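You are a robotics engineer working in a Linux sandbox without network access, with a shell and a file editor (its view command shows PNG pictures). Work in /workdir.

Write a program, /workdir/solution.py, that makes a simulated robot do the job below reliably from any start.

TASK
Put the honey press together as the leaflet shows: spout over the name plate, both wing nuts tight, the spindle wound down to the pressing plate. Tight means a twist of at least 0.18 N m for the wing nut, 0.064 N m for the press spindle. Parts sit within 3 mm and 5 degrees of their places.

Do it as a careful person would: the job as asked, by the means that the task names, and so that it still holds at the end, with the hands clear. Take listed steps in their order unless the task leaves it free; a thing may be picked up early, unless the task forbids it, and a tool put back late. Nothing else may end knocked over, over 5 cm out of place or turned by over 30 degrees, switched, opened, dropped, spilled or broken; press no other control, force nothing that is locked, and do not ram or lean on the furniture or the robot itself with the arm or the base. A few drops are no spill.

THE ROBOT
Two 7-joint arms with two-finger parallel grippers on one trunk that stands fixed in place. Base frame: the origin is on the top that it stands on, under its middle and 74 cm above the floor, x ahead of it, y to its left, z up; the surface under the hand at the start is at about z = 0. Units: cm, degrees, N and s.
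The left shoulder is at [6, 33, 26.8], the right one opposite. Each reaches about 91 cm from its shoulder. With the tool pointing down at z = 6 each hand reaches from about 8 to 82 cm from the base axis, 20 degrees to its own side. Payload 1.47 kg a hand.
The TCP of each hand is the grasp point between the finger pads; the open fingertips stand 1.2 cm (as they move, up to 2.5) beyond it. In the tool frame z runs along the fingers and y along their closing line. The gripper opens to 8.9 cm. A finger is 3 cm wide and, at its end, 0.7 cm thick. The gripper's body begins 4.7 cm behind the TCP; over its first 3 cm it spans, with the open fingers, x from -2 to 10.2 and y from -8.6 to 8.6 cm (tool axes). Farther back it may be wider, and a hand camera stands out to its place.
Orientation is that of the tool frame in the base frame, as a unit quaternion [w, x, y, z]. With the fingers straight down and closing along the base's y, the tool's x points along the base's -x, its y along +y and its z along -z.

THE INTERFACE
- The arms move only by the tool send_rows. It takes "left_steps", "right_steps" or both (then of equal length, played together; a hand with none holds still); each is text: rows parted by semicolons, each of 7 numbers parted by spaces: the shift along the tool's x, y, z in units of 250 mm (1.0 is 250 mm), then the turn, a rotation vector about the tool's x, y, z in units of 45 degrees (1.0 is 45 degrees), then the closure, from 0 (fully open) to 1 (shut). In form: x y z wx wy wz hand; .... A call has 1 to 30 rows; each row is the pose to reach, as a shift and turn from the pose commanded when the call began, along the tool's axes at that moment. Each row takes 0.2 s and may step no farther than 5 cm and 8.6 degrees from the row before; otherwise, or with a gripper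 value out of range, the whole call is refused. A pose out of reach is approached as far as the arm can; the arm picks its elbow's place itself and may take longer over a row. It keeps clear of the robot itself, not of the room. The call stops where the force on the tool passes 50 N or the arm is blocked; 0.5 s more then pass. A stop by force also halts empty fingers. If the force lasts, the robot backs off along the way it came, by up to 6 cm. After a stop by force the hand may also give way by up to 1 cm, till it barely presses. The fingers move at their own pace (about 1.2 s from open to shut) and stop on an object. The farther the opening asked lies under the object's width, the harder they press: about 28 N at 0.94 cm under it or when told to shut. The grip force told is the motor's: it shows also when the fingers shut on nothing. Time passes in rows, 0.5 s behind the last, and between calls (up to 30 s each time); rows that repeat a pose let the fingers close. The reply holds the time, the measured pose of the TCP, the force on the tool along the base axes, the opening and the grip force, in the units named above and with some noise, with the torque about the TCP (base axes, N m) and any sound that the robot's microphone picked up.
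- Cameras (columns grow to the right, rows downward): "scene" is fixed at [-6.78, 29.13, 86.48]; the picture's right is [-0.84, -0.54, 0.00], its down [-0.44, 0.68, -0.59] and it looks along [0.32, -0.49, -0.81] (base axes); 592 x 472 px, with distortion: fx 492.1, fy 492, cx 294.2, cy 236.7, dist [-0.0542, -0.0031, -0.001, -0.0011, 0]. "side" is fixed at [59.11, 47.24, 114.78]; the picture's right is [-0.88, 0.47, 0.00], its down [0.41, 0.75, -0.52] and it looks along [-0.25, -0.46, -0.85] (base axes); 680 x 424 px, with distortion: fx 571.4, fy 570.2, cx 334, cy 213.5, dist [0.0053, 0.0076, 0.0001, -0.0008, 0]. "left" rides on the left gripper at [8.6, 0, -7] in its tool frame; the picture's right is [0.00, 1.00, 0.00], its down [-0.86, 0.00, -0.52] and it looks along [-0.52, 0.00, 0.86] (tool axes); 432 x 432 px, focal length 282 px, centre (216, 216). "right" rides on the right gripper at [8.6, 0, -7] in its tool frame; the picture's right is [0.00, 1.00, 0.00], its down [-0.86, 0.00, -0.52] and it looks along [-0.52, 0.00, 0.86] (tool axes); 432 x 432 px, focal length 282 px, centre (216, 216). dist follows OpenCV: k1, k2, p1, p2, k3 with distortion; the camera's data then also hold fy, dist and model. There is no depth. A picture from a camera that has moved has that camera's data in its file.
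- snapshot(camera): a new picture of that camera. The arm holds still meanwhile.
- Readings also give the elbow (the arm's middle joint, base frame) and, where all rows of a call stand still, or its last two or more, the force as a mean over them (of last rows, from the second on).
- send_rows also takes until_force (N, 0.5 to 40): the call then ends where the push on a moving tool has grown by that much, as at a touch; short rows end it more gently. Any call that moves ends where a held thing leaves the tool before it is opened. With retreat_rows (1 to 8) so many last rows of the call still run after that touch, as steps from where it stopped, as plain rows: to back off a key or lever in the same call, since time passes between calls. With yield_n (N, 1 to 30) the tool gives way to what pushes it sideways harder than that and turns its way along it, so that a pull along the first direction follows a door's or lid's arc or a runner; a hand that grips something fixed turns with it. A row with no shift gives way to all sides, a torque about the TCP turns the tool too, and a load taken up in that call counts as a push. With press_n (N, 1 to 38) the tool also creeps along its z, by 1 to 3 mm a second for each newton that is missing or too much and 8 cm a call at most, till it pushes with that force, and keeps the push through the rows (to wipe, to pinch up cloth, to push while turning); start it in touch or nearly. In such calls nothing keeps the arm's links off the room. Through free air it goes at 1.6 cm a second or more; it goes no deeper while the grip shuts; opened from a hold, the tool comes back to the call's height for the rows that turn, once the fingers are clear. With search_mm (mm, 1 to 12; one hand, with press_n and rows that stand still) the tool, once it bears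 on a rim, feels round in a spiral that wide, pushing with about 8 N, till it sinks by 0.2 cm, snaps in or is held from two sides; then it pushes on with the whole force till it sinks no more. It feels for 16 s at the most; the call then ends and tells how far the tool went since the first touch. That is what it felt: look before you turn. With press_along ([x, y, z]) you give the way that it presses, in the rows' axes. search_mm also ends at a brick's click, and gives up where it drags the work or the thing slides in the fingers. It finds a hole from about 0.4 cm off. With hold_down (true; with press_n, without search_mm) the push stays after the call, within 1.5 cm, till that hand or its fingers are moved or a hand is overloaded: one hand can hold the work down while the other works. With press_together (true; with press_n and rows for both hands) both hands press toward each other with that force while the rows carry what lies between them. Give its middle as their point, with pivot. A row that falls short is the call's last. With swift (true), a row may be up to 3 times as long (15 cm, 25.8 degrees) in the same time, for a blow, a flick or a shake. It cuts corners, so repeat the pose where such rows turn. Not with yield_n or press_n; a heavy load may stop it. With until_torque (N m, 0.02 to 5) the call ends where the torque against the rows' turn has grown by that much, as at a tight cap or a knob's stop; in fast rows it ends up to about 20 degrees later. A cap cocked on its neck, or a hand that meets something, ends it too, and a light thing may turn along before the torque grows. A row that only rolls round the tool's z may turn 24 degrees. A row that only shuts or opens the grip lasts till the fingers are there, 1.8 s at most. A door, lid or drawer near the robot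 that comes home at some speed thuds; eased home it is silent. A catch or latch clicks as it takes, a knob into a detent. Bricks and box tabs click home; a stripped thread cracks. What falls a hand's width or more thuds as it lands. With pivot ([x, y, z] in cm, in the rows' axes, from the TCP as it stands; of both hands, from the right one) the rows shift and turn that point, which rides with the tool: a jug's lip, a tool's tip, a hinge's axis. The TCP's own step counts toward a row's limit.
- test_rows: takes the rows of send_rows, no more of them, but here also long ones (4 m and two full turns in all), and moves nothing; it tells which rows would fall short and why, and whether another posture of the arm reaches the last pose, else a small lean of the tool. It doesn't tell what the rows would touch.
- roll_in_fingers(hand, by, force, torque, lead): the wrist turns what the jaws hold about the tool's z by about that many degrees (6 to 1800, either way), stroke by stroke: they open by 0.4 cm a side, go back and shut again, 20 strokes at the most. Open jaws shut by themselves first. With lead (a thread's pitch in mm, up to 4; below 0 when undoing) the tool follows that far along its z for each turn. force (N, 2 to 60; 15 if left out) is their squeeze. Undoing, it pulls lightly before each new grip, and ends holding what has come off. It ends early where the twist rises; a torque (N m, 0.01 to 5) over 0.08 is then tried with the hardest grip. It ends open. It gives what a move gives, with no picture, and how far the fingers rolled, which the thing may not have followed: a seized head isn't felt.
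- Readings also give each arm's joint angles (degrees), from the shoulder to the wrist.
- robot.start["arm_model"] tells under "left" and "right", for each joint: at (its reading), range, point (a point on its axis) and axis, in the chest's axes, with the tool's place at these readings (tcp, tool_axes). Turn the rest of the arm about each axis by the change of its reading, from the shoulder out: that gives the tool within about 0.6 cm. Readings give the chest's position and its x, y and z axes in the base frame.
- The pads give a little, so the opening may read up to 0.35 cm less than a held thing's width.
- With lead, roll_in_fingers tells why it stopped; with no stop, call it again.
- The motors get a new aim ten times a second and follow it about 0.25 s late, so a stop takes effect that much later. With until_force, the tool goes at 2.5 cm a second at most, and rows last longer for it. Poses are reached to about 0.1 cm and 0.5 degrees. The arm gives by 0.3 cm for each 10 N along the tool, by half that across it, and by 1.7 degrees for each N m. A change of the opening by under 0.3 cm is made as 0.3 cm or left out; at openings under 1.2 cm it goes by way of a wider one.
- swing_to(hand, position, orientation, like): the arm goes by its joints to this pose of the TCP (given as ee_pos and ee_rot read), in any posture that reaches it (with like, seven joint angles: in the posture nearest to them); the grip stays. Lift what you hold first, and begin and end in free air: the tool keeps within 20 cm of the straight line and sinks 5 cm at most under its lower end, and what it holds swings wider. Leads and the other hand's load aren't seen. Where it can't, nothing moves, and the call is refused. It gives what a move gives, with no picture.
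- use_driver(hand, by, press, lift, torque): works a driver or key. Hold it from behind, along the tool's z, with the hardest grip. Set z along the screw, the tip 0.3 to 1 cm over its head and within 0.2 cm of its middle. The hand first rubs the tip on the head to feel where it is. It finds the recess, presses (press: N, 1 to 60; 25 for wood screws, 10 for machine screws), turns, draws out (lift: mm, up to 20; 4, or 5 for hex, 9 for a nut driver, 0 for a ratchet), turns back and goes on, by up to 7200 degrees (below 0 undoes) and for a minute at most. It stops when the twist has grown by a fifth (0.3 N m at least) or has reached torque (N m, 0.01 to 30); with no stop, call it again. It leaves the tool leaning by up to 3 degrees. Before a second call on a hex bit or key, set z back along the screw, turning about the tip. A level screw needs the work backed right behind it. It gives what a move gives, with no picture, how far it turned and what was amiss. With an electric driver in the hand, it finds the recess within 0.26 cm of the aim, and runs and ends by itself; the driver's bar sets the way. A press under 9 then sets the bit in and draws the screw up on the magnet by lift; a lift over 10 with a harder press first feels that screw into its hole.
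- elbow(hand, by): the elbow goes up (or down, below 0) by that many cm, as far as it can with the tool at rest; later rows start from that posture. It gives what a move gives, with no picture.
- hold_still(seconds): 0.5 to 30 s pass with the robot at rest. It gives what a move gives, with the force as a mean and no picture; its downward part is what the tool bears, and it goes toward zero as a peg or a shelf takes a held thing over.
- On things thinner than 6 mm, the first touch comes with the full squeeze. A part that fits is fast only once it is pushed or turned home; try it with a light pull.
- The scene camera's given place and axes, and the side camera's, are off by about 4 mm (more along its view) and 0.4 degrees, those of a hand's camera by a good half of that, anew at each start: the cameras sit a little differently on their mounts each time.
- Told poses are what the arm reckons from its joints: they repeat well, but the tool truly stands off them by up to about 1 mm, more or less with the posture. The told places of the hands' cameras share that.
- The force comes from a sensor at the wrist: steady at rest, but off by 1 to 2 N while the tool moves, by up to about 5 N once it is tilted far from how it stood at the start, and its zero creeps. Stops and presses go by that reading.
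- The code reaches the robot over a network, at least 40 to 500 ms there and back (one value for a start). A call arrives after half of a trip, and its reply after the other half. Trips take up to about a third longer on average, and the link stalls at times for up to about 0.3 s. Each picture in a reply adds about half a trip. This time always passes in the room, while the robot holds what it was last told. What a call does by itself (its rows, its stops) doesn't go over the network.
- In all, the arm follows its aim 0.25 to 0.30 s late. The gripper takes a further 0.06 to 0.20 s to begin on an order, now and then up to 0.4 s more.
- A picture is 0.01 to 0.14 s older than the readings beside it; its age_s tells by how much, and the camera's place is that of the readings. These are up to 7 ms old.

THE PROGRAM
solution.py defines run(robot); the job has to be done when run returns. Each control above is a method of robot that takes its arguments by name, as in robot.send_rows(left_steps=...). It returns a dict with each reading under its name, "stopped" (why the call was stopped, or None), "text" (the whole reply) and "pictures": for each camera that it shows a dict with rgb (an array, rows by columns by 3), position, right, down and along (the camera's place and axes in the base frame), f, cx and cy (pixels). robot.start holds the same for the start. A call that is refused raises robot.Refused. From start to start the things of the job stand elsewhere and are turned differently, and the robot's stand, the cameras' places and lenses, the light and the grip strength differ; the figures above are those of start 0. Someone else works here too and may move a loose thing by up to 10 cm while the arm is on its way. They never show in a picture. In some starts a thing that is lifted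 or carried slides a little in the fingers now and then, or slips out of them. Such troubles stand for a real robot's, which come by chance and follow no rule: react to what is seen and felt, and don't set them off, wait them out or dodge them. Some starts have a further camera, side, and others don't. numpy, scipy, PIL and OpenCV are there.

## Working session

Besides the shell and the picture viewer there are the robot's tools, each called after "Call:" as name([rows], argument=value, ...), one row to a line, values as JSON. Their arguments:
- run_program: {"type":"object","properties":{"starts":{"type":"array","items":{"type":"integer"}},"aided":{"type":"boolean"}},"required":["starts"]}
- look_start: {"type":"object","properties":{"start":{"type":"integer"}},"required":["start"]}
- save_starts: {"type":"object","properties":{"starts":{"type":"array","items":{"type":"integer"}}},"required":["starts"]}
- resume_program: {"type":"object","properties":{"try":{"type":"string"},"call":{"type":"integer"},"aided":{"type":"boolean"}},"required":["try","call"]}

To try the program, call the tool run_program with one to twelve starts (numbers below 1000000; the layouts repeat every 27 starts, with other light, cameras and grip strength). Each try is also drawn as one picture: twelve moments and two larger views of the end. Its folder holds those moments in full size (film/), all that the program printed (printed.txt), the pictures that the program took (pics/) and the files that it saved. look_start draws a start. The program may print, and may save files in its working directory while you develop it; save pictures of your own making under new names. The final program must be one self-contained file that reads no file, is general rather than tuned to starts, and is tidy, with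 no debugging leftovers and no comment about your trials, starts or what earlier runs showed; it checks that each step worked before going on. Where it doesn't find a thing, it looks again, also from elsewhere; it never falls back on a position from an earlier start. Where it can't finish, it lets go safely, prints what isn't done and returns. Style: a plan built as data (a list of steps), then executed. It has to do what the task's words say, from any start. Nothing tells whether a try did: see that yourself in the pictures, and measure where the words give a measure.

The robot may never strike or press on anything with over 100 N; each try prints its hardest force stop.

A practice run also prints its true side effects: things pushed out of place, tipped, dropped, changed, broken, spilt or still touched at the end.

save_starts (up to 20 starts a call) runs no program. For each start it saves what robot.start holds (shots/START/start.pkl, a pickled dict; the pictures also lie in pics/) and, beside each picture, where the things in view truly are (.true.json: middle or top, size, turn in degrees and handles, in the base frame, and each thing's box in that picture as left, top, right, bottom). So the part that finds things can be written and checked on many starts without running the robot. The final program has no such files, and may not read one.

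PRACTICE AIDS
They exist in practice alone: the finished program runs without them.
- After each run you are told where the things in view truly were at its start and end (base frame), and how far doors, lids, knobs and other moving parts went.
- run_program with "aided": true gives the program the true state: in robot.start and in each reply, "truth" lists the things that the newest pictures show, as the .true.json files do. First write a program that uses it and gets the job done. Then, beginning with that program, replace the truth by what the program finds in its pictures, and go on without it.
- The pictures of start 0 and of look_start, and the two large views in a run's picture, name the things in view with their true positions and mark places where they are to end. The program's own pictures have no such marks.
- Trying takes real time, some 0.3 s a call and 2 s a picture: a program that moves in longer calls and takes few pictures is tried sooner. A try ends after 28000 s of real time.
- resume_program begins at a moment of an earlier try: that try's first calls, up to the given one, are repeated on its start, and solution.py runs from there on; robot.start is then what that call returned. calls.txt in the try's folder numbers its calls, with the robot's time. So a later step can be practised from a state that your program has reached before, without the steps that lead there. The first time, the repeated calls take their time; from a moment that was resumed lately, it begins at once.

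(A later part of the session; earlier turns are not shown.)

```bash
cd /workdir && wc -l src/*.py dev/*.py tools/* && ls runs | tail -20
```

```text
   214 src/10_geom.py
    63 src/20_parts.py
   308 src/30_kin.py
   152 src/40_vision.py
   117 src/45_find.py
   119 src/50_arm.py
   122 src/60_hands.py
   157 src/65_move.py
   226 src/70_scout.py
   439 src/80_job.py
    50 src/90_plan.py
    38 dev/aid.py
    68 dev/aided.py
    72 dev/base0.py
    18 dev/ex1.py
    37 dev/ex10.py
    44 dev/ex2.py
    49 dev/ex3.py
    16 dev/ex4.py
    35 dev/ex5.py
    46 dev/ex6.py
    60 dev/ex7.py
    46 dev/ex8.py
    27 dev/ex9.py
    43 dev/kin0.py
     7 dev/model.py
    67 dev/trace.py
     2 tools/build.sh
    36 tools/dims.py
    39 tools/dims2.py
    37 tools/dims3.py
     5 tools/dry.sh
    30 tools/dv.py
    89 tools/fake.py
    19 tools/lay.py
    16 tools/mont.py
     6 tools/pk.py
    13 tools/show.py
    12 tools/state.py
    10 tools/summ.py
  2954 total
013_start52
014_start1
014_start11
014_start2
014_start8
015_start1
015_start11
015_start2
015_start28
015_start38
015_start8
016_start1
016_start11
016_start2
016_start8
017_start1
017_start11
017_start12
017_start16
017_start8
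```

```bash
cd /workdir && cat src/10_geom.py src/20_parts.py src/30_kin.py
```

```text
"""Assembles the honey press as its leaflet shows.

The hand cameras find the parts, whose models are fitted to the edges in the pictures. A model
of the arms chooses grips and postures that keep clear of the room. The job is the list PLAN at
the end of this file; every step is checked by a look, or by the twist felt, before the next.
Lengths are in cm, angles in degrees, poses are 4 x 4 matrices in the base frame.
"""
import contextlib
import copy
import itertools
import math
from dataclasses import dataclass, field

import cv2
import numpy as np
from scipy import ndimage
from scipy.sparse.csgraph import dijkstra
from scipy.spatial.transform import Rotation


class Setback(Exception):
    """A step did not work out this time and may be tried again."""


# ---------------------------------------------------------------------------- poses

def pose(position=(0, 0, 0), axes=None):
    T = np.eye(4)
    T[:3, 3] = position
    if axes is not None:
        T[:3, :3] = axes
    return T


def shift(x=0.0, y=0.0, z=0.0):
    return pose((x, y, z))


def turn(axis, angle):
    return pose(axes=Rotation.from_euler(axis, angle, degrees=True).as_matrix())


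def nudge(v):
    """The pose given by a shift v[:3] and a rotation vector v[3:6]."""
    return pose(v[:3], cv2.Rodrigues(np.radians(np.array(v[3:6], float)))[0])


def inverse(T):
    return pose(-T[:3, :3].T @ T[:3, 3], T[:3, :3].T)


def apply(T, points):
    return points @ T[:3, :3].T + T[:3, 3]


def difference(A, B):
    """The shift and rotation vector that lead from A to B, along A's axes."""
    D = inverse(A) @ B
    return np.r_[D[:3, 3], Rotation.from_matrix(D[:3, :3]).as_rotvec(degrees=True)]


def apart(A, B):
    """Distance and angle between two poses."""
    v = difference(A, B)
    return np.linalg.norm(v[:3]), np.linalg.norm(v[3:])


def heading(T):
    """The direction of a pose's x axis, seen from above."""
    return math.degrees(math.atan2(T[1, 0], T[0, 0]))


def lean(T):
    """The angle between a pose's z axis and the vertical."""
    return math.degrees(math.acos(np.clip(T[2, 2], -1, 1)))


def wrap(angle, period=360):
    return (angle + period / 2) % period - period / 2


def unit(v):
    return v / np.maximum(np.linalg.norm(v, axis=-1, keepdims=True), 1e-9)


def standing(x, y, z=0.0, yaw=0.0):
    return shift(x, y, z) @ turn('z', yaw)


def levelled(T, z):
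    return standing(*T[:2, 3], z, heading(T))


def circle(radius, count):
    angles = np.linspace(0, 2 * np.pi, count, endpoint=False)
    return radius * np.c_[np.cos(angles), np.sin(angles)]


DOWN = turn('y', 180)


# ---------------------------------------------------------------------------- solids

class Solid:
    """A convex prism or a tube along its own z. It serves for clearance, sight and edges.

    Its colour is the one seen from above. Without foot, the edges at its lower end do not show.
    """

    def __init__(self, span, outline=None, radius=None, bore=0.0, at=None, colour=None, foot=True):
        self.span, self.radius, self.bore, self.colour, self.foot = span, radius, bore, colour, foot
        self.at = np.eye(4) if at is None else at
        self.outline = None if outline is None else np.array(outline, float)
        self.normals = np.array([[0, 0, -1.0], [0, 0, 1.0]])
        self.offsets = np.array([-span[0], span[1]], float)
        if outline is not None:
            side = np.roll(self.outline, -1, 0) - self.outline
            out = unit(np.c_[side[:, 1], -side[:, 0]])
            out *= np.sign(np.sum(out * (self.outline - self.outline.mean(0)), 1))[:, None]
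            self.normals = np.r_[self.normals, np.c_[out, np.zeros(len(out))]]
            self.offsets = np.r_[self.offsets, np.sum(out * self.outline, 1)]

    def placed(self, T):
        other = copy.copy(self)
        other.at = T @ self.at
        return other

    @property
    def corners(self):
        around = circle(self.radius, 16) if self.outline is None else self.outline
        return apply(self.at, np.array([(x, y, z) for x, y in around for z in self.span]))

    def distance(self, points):
        """Signed distance of points from the surface; never too large."""
        local = (points - self.at[:3, 3]) @ self.at[:3, :3]
        along = np.maximum(self.span[0] - local[..., 2], local[..., 2] - self.span[1])
        if self.outline is None:
            across = np.hypot(local[..., 0], local[..., 1])
            across = np.maximum(across - self.radius, self.bore - across if self.bore else -np.inf)
        else:
            across = (local @ self.normals[2:].T - self.offsets[2:]).max(-1)
        return np.hypot(np.maximum(along, 0), np.maximum(across, 0)) + np.minimum(np.maximum(along, across), 0)

    def hides(self, eye, points):
        """Which of the points the solid hides from the eye."""
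        back = inverse(self.at)
        eye = apply(back, eye)
        ray = apply(back, points) - eye
        slope = ray @ self.normals.T
        t = (self.offsets - 0.01 - self.normals @ eye) / np.where(np.abs(slope) < 1e-9, 1e-9, slope)
        enter = np.where(slope <= -1e-9, t, 0).max(1)
        leave = np.where(slope > -1e-9, t, 1).min(1)
        hollow = 0
        if self.outline is None:
            a, b = np.sum(ray[:, :2] ** 2, 1) + 1e-12, ray[:, :2] @ eye[:2]

            def chord(radius):
                half = np.sqrt(np.maximum(b * b - a * (eye[:2] @ eye[:2] - radius ** 2), 0))
                return np.maximum(enter, (-b - half) / a), np.minimum(leave, (half - b) / a)

            enter, leave = chord(self.radius - 0.02)
            if self.bore:
                first, last = chord(self.bore + 0.02)
                hollow = np.maximum(last - first, 0)
        return (leave - enter - hollow) * np.linalg.norm(ray, axis=1) > 0.01

    def edges(self, eye, step):
        """Points on the edges and on the contour seen from the eye, and their tangents."""
        lines, points, tangents = [], [], []
        ends = self.span if self.foot else self.span[1:]
        ex, ey, _ = apply(inverse(self.at), eye)
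        if self.outline is None:
            for radius, z in itertools.product({self.radius, self.bore} - {0}, ends):
                x, y = circle(1, max(12, int(2 * np.pi * radius / step))).T
                points.append(np.c_[radius * x, radius * y, np.full(len(x), z)])
                tangents.append(np.c_[-y, x, 0 * x])
            if math.hypot(ex, ey) > self.radius:
                for side in (-1, 1):
                    a = math.atan2(ey, ex) + side * math.acos(self.radius / math.hypot(ex, ey))
                    lines.append([(self.radius * math.cos(a), self.radius * math.sin(a), z) for z in self.span])
        else:
            facing = self.normals[2:, :2] @ (ex, ey) > self.offsets[2:]
            sharp = (facing != np.roll(facing, 1)) | (len(facing) == 4)
            for a, b, shows in zip(self.outline, np.roll(self.outline, -1, 0), sharp):
                lines += [[(*a, z), (*b, z)] for z in ends] + [[(*a, z) for z in self.span]] * int(shows)
        for a, b in np.array(lines, float).reshape(-1, 2, 3):
            count = int(np.linalg.norm(b - a) / step + 0.5)
            points.append(a + (b - a) * ((np.arange(count) + 0.5) / max(count, 1))[:, None])
            tangents.append(np.tile(unit(b - a), (count, 1)))
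        return apply(self.at, np.concatenate(points)), np.concatenate(tangents) @ self.at[:3, :3].T


def box(xs, ys, zs, **more):
    return Solid(zs, [(xs[0], ys[0]), (xs[1], ys[0]), (xs[1], ys[1]), (xs[0], ys[1])], **more)


def tube(radius, span, bore=0.0, **more):
    return Solid(span, radius=radius, bore=bore, **more)


def placed(solids, T):
    return [solid.placed(T) for solid in solids]


def concealed(eye, points, solids):
    """Which of the points some solid hides from the eye."""
    hidden = np.zeros(len(points), bool)
    line = np.linspace(eye, points.mean(0), 12)
    slack = np.linalg.norm(line[1] - line[0]) + np.linspace(0, np.linalg.norm(points - line[-1], axis=1).max(), 12)
    for solid in solids:
        if np.any(solid.distance(line) < slack):
            hidden |= solid.hides(eye, points)
    return hidden


# ---------------------------------------------------------------------------- the parts
# Each part has its origin in the middle of its underside, with z up as it ends up in the press.
# The frame's name plate faces its -x; the pan's spout lies along its x.

POST = 7.8            # from the middle of the frame to each post
BASE_TOP = 1.8
SHOULDER = 13.5       # where the cross bar rests on the posts
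STUD_TOP = 16.0
PAN_FLOOR = 0.4
COMB_TOP = 5.2
BAR_TOP = 1.6
BUSH_TOP = 2.4
PLATE_TOP = 4.8
SPINDLE_TOP = 9.2
KNOB_BOTTOM = 7.6
WING = [(0.8, 0.18), (1.7, 0.65), (2.0, 1.9), (1.73, 2.18), (1.25, 2.18), (0.8, 1.3)]
KNOB = [(2.46 * math.cos(a), 2.46 * math.sin(a)) for lobe in range(0, 360, 60) for a in np.radians([lobe - 7, lobe + 7])]

SHAPES = {
    'frame': [box((-6.69, 6.69), (-9.95, 9.95), (0.65, 1.63), colour='red'),
              tube(6.47, (BASE_TOP, 2.28), 6.06, foot=False)]
    + [tube(radius, span, at=shift(y=y)) for y in (-POST, POST)
       for radius, span in ((0.72, (BASE_TOP, SHOULDER)), (0.37, (SHOULDER, 15.92)))],
    'pan': [tube(5.82, (0, 3), 5.53, colour='grey', foot=False), tube(4.73, (PAN_FLOOR, 1.08), 4.52, foot=False),
            tube(0.55, (5.8, 8.8), at=shift(z=1.0) @ turn('y', 90))],
    'basket': [tube(4.3, (0, 8), 4.04, colour='yellow', foot=False), tube(4.04, (0, 5.25), foot=False)],
    'plate': [tube(3.93, (0, 0.7), colour='grey', foot=False), tube(1.1, (0.7, 4.78))],
    'bar': [box((-9.69, 9.69), (-1.49, 1.49), (0, 1.57), colour='red'), tube(1.37, (BAR_TOP, BUSH_TOP), 0.76)]
    + [tube(0.44, (1.56, 1.58), at=shift(x), foot=False) for x in (-POST, POST)],
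    'nut': [tube(0.89, (0, 1.2), 0.42, colour='amber')]
    + [Solid((-0.16, 0.16), WING, at=turn('z', a) @ turn('x', 90), colour='amber') for a in (0, 180)],
    'spindle': [Solid((KNOB_BOTTOM, 9.1), KNOB, colour='black'), tube(0.57, (0.85, KNOB_BOTTOM), colour='grey'),
                tube(0.4, (0, 0.85))],
    'rest': [box((-7, 7), (-2.2, 2.2), (0, 0.77), colour='wood'), tube(1.7, (0.8, 4), 0.63)]
    + [tube(0.25, (0.8, 1.7), at=shift(x)) for x in (-5, 5)],
    'leaflet': [Solid((-21, 21), [(-9.6, 0), (9.6, 0), (8.75, 26.2)], at=turn('x', 90), colour='other')],
}


@dataclass
class Lie:
    """A way for a thing to lie about: its pose, the turn after which it looks the same (0 if it is
    round), and how far it may stray from that pose along and about its own axes."""
    at: np.ndarray
    period: float
    leeway: tuple = (0.8, 0.8, 0.05, 0.3, 0.3, 5)


LIES = {
    'frame': [Lie(shift(), 180)],
    'leaflet': [Lie(turn('z', -30), 60, (2, 2, 0.05, 0.1, 0.5, 4))],
    'rest': [Lie(shift(), 180)],
    'basket': [Lie(shift(), 0)],
    'pan': [Lie(shift(), 0)],
    'plate': [Lie(shift(), 0)],
    'bar': [Lie(shift(), 180)],
    'spindle': [Lie(shift(z=0.8), 60, (0.8, 0.8, 0.2, 2, 2, 15))]
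    + [Lie(shift(0, 5, 0.45) @ turn('x', 73) @ turn('z', roll), 360, (0.8, 0.4, 0.8, 5, 8, 12)) for roll in (0, 30)],
    'nut': [Lie(shift(z=0.6), 180, (0.5, 0.5, 0.6, 2, 2, 15)),
            Lie(shift(0, 1.1, 1.1) @ turn('x', 90), 360, (0.5, 0.5, 0.5, 4, 15, 8))],
}


# ---------------------------------------------------------------------------- model of the arms

LINKS = np.array([[0, 0, 0], [0, 0, 0], [0, 0, 29.3], [5.25, 0, 0], [-7.75, 0, 34.25], [0, 0, 0],
                  [-7.6, 0, 9.7], [0, 0, 14.98]])
CAMERA = shift(8.585, 0, -7.008) @ turn('y', -31.13) @ turn('z', 90)
WIDEST = 8.88
# link, one end, other end, radius: of the right arm; the left one is its mirror image
CAPSULES = [(0, (0, -1.5, 0), (0, 5, 0), 5.3),
            (1, (0, 8, 0), (0, 8, 12), 4.8), (1, (0, 5, 12.5), (0, 0, 12.5), 5.0), (1, (0, 0, 16), (0, 0, 19), 4.7),
            (2, (0, 0, -7), (4, 0, -2), 4.7), (2, (5.25, 1, 0), (5.25, -5, 0), 4.9),
            (3, (0, -7.5, 0), (-7.75, -7.5, 9), 4.3), (3, (-7.75, -4, 9.5), (-7.75, 0, 9.5), 4.6),
            (3, (-7.75, 0, 13), (-7.75, 0, 18), 4.3),
            (4, (0, -1, -14), (0, -6, -7), 3.7), (4, (0, -6.3, -3.5), (0, -6.3, 0), 3.7),
            (5, (0, -3, 0), (0, 1.5, 0), 4.2), (5, (-4, 0, 0), (-7.6, 0, -1), 4.2), (5, (-7.6, 0, 2), (-7.6, 0, 9), 4.1)]
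MAST = [((0, 0, 0), (0, 0, 5), 5.0), ((7, 0, 8), (-11, 0, 10), 3.5), ((0.5, 0, 10), (-16.5, 0, 70), 2.4),
        ((-15, 0, 76), (-11, 0, 83), 7.0)]
# margins to the room: of the links, the hand's body, the fingers and the travelling hand; to the robot itself
LINK_MARGIN, HAND_MARGIN, FINGER_MARGIN, TRAVEL_MARGIN, SELF_MARGIN = 1.8, 0.7, 0.08, 2.2, 1.0


def beads(a, b, radius, gap=3.5):
    """Spheres (x, y, z, radius) that fill a capsule."""
    count = 1 + math.ceil(math.dist(a, b) / gap)
    return np.c_[np.linspace(a, b, count), np.full(count, radius)]


def fingertip(opening):
    """How far the fingertips stand beyond the TCP."""
    return math.sqrt(5.5 ** 2 - (opening / 2 - 0.89) ** 2) - 3.0


def finger_spheres(opening):
    y, z = opening / 2, fingertip(opening)
    side = [(x, y + 0.35, z - back, 0.35) for x in np.linspace(-1.2, 1.2, 5) for back in (0.35, 0.95)]
    side += [(x, y + 0.6, z - back, 0.6) for x in (-0.95, 0, 0.95) for back in (1.5, 2.5, 3.5)]
    return np.array([(x, s * y, z, r) for x, y, z, r in side for s in (-1, 1)])


def hand_spheres(opening):
    y, z = opening / 2, fingertip(opening)
    a = math.radians(40.2) - math.asin((y - 0.89) / 5.5)
    knuckle = (3.5 + 4.4 * math.cos(a) - 2.4 * math.sin(a), -9.1 + 4.4 * math.sin(a) + 2.4 * math.cos(a))
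    side = [(0, y + 1.3, z - 5, 1.4), (0, (y + 1.3 + knuckle[0]) / 2, (z - 5 + knuckle[1]) / 2, 1.4),
            (0, *knuckle, 1.3), (0, 1.2, -6.7, 2.1), (0, 3.6, -6.7, 2.1), (1.3, 4.7, -5.5, 0.8),
            (-1.3, 4.7, -5.5, 0.8), (0, 2.7, -9.5, 2.9), (0, 1.2, -12.5, 3.9), (0, 4.8, -16.5, 1.3)]
    middle = [(8.7, 0, -8.3, 2.8), (5.3, 0, -11, 1.4), (-4, 0, -10, 2.6), (-4, 0, -13, 2.6), (0, 0, -9, 3.0)]
    return np.array([(x, s * y, z, r) for x, y, z, r in side for s in (-1, 1)] + middle)


def hand_solids(opening):
    """What of the hand gets in the way of its camera."""
    y, z = opening / 2, fingertip(opening)
    return [box((-1.6, 1.6), sorted((s * (y - 0.08), s * (y + thick))), span) for s in (-1, 1)
            for thick, span in ((0.85, (z - 1, z + 0.1)), (1.35, (z - 4.3, z - 0.7)), (4.5, (-8, z - 4)))]


def carried(frames, spheres):
    """The spheres' middles for each of many poses."""
    return spheres[:, :3] @ frames[:, :3, :3].transpose(0, 2, 1) + frames[:, None, :3, 3]


def room_gap(middles, radii, solids):
    """For each set of spheres, its least distance from the solids."""
    gap = np.full(len(middles), np.inf)
    low, high = middles.min(1), middles.max(1)
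    bound = np.linalg.norm(high - low, axis=1) / 2 + radii.max() + 4
    for solid in solids:
        near = solid.distance((low + high) / 2) < bound
        if near.any():
            gap[near] = np.minimum(gap[near], (solid.distance(middles[near]) - radii).min(1))
    return gap


def sphere_gap(middles, radii, others, other_radii):
    square = np.sum(middles ** 2, -1)[..., None] + np.sum(others ** 2, -1)[..., None, :] \
        - 2 * middles @ np.swapaxes(others, -1, -2)
    return (np.sqrt(np.maximum(square, 0)) - radii[:, None] - other_radii).min((1, 2))


class Room:
    """What an arm must keep clear of: solids, the table first, and spheres of the robot's other parts.

    A hand that travels has a load, which may be empty, and keeps a wider margin.
    """

    def __init__(self, solids, robot, openings, load=None):
        self.solids, self.robot, self.travel = solids, robot, load is not None
        self.body = np.concatenate([hand_spheres(w) for w in openings] + [load] * self.travel)
        self.fingers = np.concatenate([finger_spheres(w) for w in openings])
        self.hand = np.r_[self.body, self.fingers[::3]]

    def hand_gap(self, tools):
        """Clearance of the hand and its load at many tool poses."""
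        spheres, margin = (self.hand, TRAVEL_MARGIN) if self.travel else (self.body, HAND_MARGIN)
        middles = carried(tools, spheres)
        gaps = [room_gap(middles, spheres[:, 3] + margin, self.solids),
                sphere_gap(middles, spheres[:, 3] + SELF_MARGIN, self.robot[:, :3], self.robot[:, 3])]
        if not self.travel:
            middles, radii = carried(tools, self.fingers), self.fingers[:, 3] + FINGER_MARGIN
            table = room_gap(middles, radii, self.solids[:1])
            gaps += [4 * room_gap(middles, radii, self.solids[1:]), np.where(table < 0, table, np.inf)]
        return np.min(gaps, 0)


class Chain:
    """Kinematics and shape of one arm. Its methods take many postures at once."""

    def __init__(self, model, chest):
        self.shoulder = np.array(model['point'][0]) + chest
        mirror = math.copysign(1, model['axis'][0][2])
        self.signs = np.array([mirror, 1, mirror, 1, mirror, 1, mirror])
        self.limits = np.array(model['range'], float).T
        self.spheres = [np.concatenate([beads(a, b, r) for k, a, b, r in CAPSULES if k == link]) * [1, mirror, 1, 1]
                        for link in range(6)]
        x, y, z = self.shoulder
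        self.column = np.r_[beads((x, y, 2), (x, y, z - 5), 4.8), [(x, y, -1, 6.6)]]
        self.starts = self.random_postures(200)

    def random_postures(self, count):
        return np.random.default_rng(1).uniform([-110, -70, -90, 50, -150, 10, -170],
                                                [130, 50, 90, 150, 150, 130, 170], (count, 7))

    def frames(self, q):
        """The frames of the seven links and of the tool."""
        angles = np.radians(np.atleast_2d(q) * self.signs)
        T = np.tile(pose(self.shoulder), (len(angles), 1, 1))
        frames = np.empty((len(angles), 8, 4, 4))
        for k, (c, s) in enumerate(zip(np.cos(angles).T[:, :, None], np.sin(angles).T[:, :, None])):
            T[:, :3, 3] += T[:, :3, :3] @ LINKS[k]
            i, j = (2, 0) if k % 2 else (0, 1)
            T[:, :3, i], T[:, :3, j] = c * T[:, :3, i] + s * T[:, :3, j], c * T[:, :3, j] - s * T[:, :3, i]
            frames[:, k] = T
        frames[:, 7] = T @ (pose(LINKS[7]) @ turn('z', 180))
        return frames

    def jacobian(self, frames):
        """The transposed Jacobians, with 20 cm counted as one radian."""
        axes = np.stack([frames[:, j, :3, 2 - j % 2] for j in range(7)], 1) * self.signs[:, None]
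        return np.concatenate([np.cross(axes, frames[:, 7:, :3, 3] - frames[:, :7, :3, 3]) / 20, axes], 2)

    def steadiness(self, q):
        """Below 0 for postures so near to a singular one that the elbow's way cannot be foreseen."""
        J = self.jacobian(self.frames(q))
        return 12 * (np.sqrt(np.abs(np.linalg.eigvalsh(J.transpose(0, 2, 1) @ J)[:, 0])) - 0.2)

    def track(self, q, goals, rounds, damping=1e-4):
        """Goes to the goals with the least joint motion, as the robot does. Gives the miss too."""
        for k in range(rounds + 1):
            frames = self.frames(q)
            tool = frames[:, 7]
            spin = Rotation.from_matrix(goals[:, :3, :3] @ tool[:, :3, :3].transpose(0, 2, 1)).as_rotvec()
            error = np.c_[(goals[:, :3, 3] - tool[:, :3, 3]) / 20, spin]
            if k == rounds:
                return q, 20 * np.linalg.norm(error, axis=1)
            J = self.jacobian(frames)
            step = (J @ np.linalg.solve(J.transpose(0, 2, 1) @ J + damping * np.eye(6), error[..., None]))[..., 0]
            q = q + np.degrees(step / np.maximum(1, np.abs(step).max(1, keepdims=True) / 0.6))

    def body(self, q, opening):
        """All spheres of the arm in one posture."""
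        frames = self.frames(q)[0]
        groups = list(zip(frames, self.spheres)) + [(frames[7], hand_spheres(opening)),
                                                    (frames[7], finger_spheres(opening)[::5])]
        return np.concatenate([np.c_[apply(T, s[:, :3]), s[:, 3]] for T, s in groups])

    def clearance(self, q, room):
        """By how much each posture keeps its margins; below 0 it does not."""
        frames = self.frames(q)
        links = [(carried(frames[:, k], s), s[:, 3]) for k, s in enumerate(self.spheres)]
        links.append((carried(frames[:, 7], room.hand), room.hand[:, 3]))

        def group(*which):
            return np.concatenate([links[k][0] for k in which], 1), np.concatenate([links[k][1] for k in which])

        arm, radii = group(1, 2, 3, 4, 5)
        gaps = [room.hand_gap(frames[:, 7]), room_gap(arm, radii + LINK_MARGIN, room.solids),
                sphere_gap(arm, radii + SELF_MARGIN, room.robot[:, :3], room.robot[:, 3]),
                sphere_gap(*group(3, 4, 5, 6), self.column[:, :3], self.column[:, 3] + SELF_MARGIN),
                sphere_gap(*group(4, 5, 6), *group(0, 1)) - SELF_MARGIN,
                sphere_gap(*group(6), *group(2, 3)) - SELF_MARGIN,
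                np.minimum(q - self.limits[0] - 8, self.limits[1] - 8 - q).min(1) / 8,
                (q[:, 3] - 35) / 8]
        return np.min(gaps, 0)

    def follow(self, q, tools, room):
        """Runs each posture along its row of tool poses; gives the last posture and least clearance."""
        q, gap = q.copy(), np.full(len(q), np.inf)
        for k in range(tools.shape[1]):
            alive = np.flatnonzero(gap > -1)
            if not len(alive):
                break
            q[alive], miss = self.track(q[alive], tools[alive, k], 2)
            gap[alive] = np.min([gap[alive], np.where(miss < 0.1, self.steadiness(q[alive]), -9),
                                 self.clearance(q[alive], room)], 0)
        return q, gap

    def way(self, start, goal, room, tilt=180):
        """Postures between which the joints may move in straight lines from start to goal."""
        ends = np.array([start, goal])
        end_gaps = np.minimum(self.clearance(ends, room), 1.0) - 0.15
        pointing = self.frames(ends)[:, 7, :3, 2]
        upright = np.cos(min(np.pi, np.arccos(np.clip(-pointing[:, 2].max(), -1, 1)) + np.radians(tilt)))

        def free(q):
            away = np.abs(q[:, None] - ends).max(2)
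            need = np.minimum(end_gaps + np.maximum(away - 6, 0) / 15, 1.0).min(1)
            return (self.clearance(q, room) >= need) & (-self.frames(q)[:, 7, 2, 2] >= upright)

        def line(a, b):
            return np.linspace(a, b, 2 + int(np.max(np.abs(b - a) * [2, 2, 2, 2, 1, 1, 0.6]) / 5))

        if free(line(start, goal)).all():
            return [goal]
        rng = np.random.default_rng(2)
        for spread in (1.0, 2.0):
            nodes = start + (goal - start) * rng.uniform(-0.2, 1.2, (500, 1)).clip(0, 1) \
                + rng.normal(0, spread, (500, 7)) * rng.uniform(4, 20, (500, 1))
            nodes = np.r_[ends, nodes[free(nodes) & (self.steadiness(nodes) > 0)][:160]]
            lengths = np.linalg.norm((nodes[:, None] - nodes) * [1, 1, 1, 1, 0.7, 0.7, 0.4], axis=2) + 15
            checked = set()
            for _ in range(500):
                cost, before = dijkstra(lengths, indices=0, return_predecessors=True)
                if not np.isfinite(cost[1]):
                    break
                path = [1]
                while path[0]:
                    path.insert(0, before[path[0]])
                for a, b in zip(path, path[1:]):
                    if (a, b) not in checked and not free(line(nodes[a], nodes[b])).all():
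                        lengths[a, b] = lengths[b, a] = 0
                        break
                    checked.add((a, b))
                else:
                    return list(nodes[path[1:]])
        return None


def sampled(corners, step=2.5, angle=12):
    """Tool poses along many routes, each given by its corner poses."""
    corners = np.array(corners)
    tools = [corners[:, 0]]
    for A, B in zip(corners.transpose(1, 0, 2, 3), corners.transpose(1, 0, 2, 3)[1:]):
        move = B[:, :3, 3] - A[:, :3, 3]
        spin = Rotation.from_matrix(A[:, :3, :3].transpose(0, 2, 1) @ B[:, :3, :3]).as_rotvec(degrees=True)
        count = max(1, math.ceil(max(np.linalg.norm(move, axis=1).max() / step,
                                     np.linalg.norm(spin, axis=1).max() / angle)))
        for t in np.arange(1, count + 1) / count:
            T = A.copy()
            T[:, :3, 3] += t * move
            T[:, :3, :3] = A[:, :3, :3] @ Rotation.from_rotvec(t * spin, degrees=True).as_matrix()
            tools.append(T)
    return np.stack(tools, 1)


def crowding(gap):
    """The cost of little clearance."""
    return 3 * np.exp(-np.clip(gap, 0, 3))


@dataclass
class Route:
    """Tool poses to pass in straight lines, what they stand for, and the posture found for the first."""
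    corners: list
    cost: float = 0.0
    choice: object = None
    posture: np.ndarray = None
    straight: bool = False


def solve(chain, now, routes, room, travel, batch=20):
    """The routes that the arm can run, best first. The room 'travel' holds for the way there."""
    tools = sampled([route.corners for route in routes])
    gap = room.hand_gap(tools.reshape(-1, 4, 4)).reshape(len(routes), -1).min(1)
    gap = np.minimum(gap, travel.hand_gap(tools[:, 0]))
    here, room_now = chain.frames(now)[0, 7], chain.clearance(now[None], travel)[0]
    own = np.array([route.cost for route in routes])
    least = own + crowding(gap)
    turning = np.array([apart(here, T)[1] for T in tools[:, 0]])
    order = [k for k in np.argsort(least + turning / 300, kind='stable') if gap[k] >= 0]

    def rate(q, which, straight):
        _, gaps = chain.follow(q, tools[which], room)
        costs = own[which] + crowding(gaps) + 0.5 * (not straight) + np.abs(q - now) @ [1, 1, 1, 1, 1, 1, 0.3] / 250 \
            + np.maximum(np.abs(q) - [130, 55, 130, 155, 130, 130, 135], 0).sum(1) / 30 + 2.5 * (q[:, 5] < 0)
        return [Route(routes[k].corners, cost, routes[k].choice, posture, straight)
                for k, cost, posture, left in zip(which, costs, q, gaps) if left >= 0]

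    def settled(k, slack):
        return found and min(route.cost for route in found) < least[k] + slack

    found = []
    for first in range(0, len(order), batch):
        chosen = np.array(order[first:first + batch])
        if settled(chosen[0], 3):
            break
        q, gaps = chain.follow(np.tile(now, (len(chosen), 1)), sampled([[here, T] for T in tools[chosen, 0]])[:, 1:], travel)
        good = (gaps >= min(0.3, room_now - 0.1)) & (turning[chosen] < 150)
        found += rate(q[good], chosen[good], True)
        if settled(chosen[0], 1.3):
            break
        seeds = np.r_[[now], chain.starts[:800 // len(chosen)]]
        which = np.repeat(chosen, len(seeds))
        q, _ = chain.track(np.tile(seeds, (len(chosen), 1)), tools[which, 0], 14, 1e-2)
        q, miss = chain.track(wrap(q), tools[which, 0], 2)
        good = (miss < 0.05) & np.all((q > chain.limits[0]) & (q < chain.limits[1]), 1)
        found += rate(q[good], which[good], False)
    return sorted(found, key=lambda route: route.cost)
```

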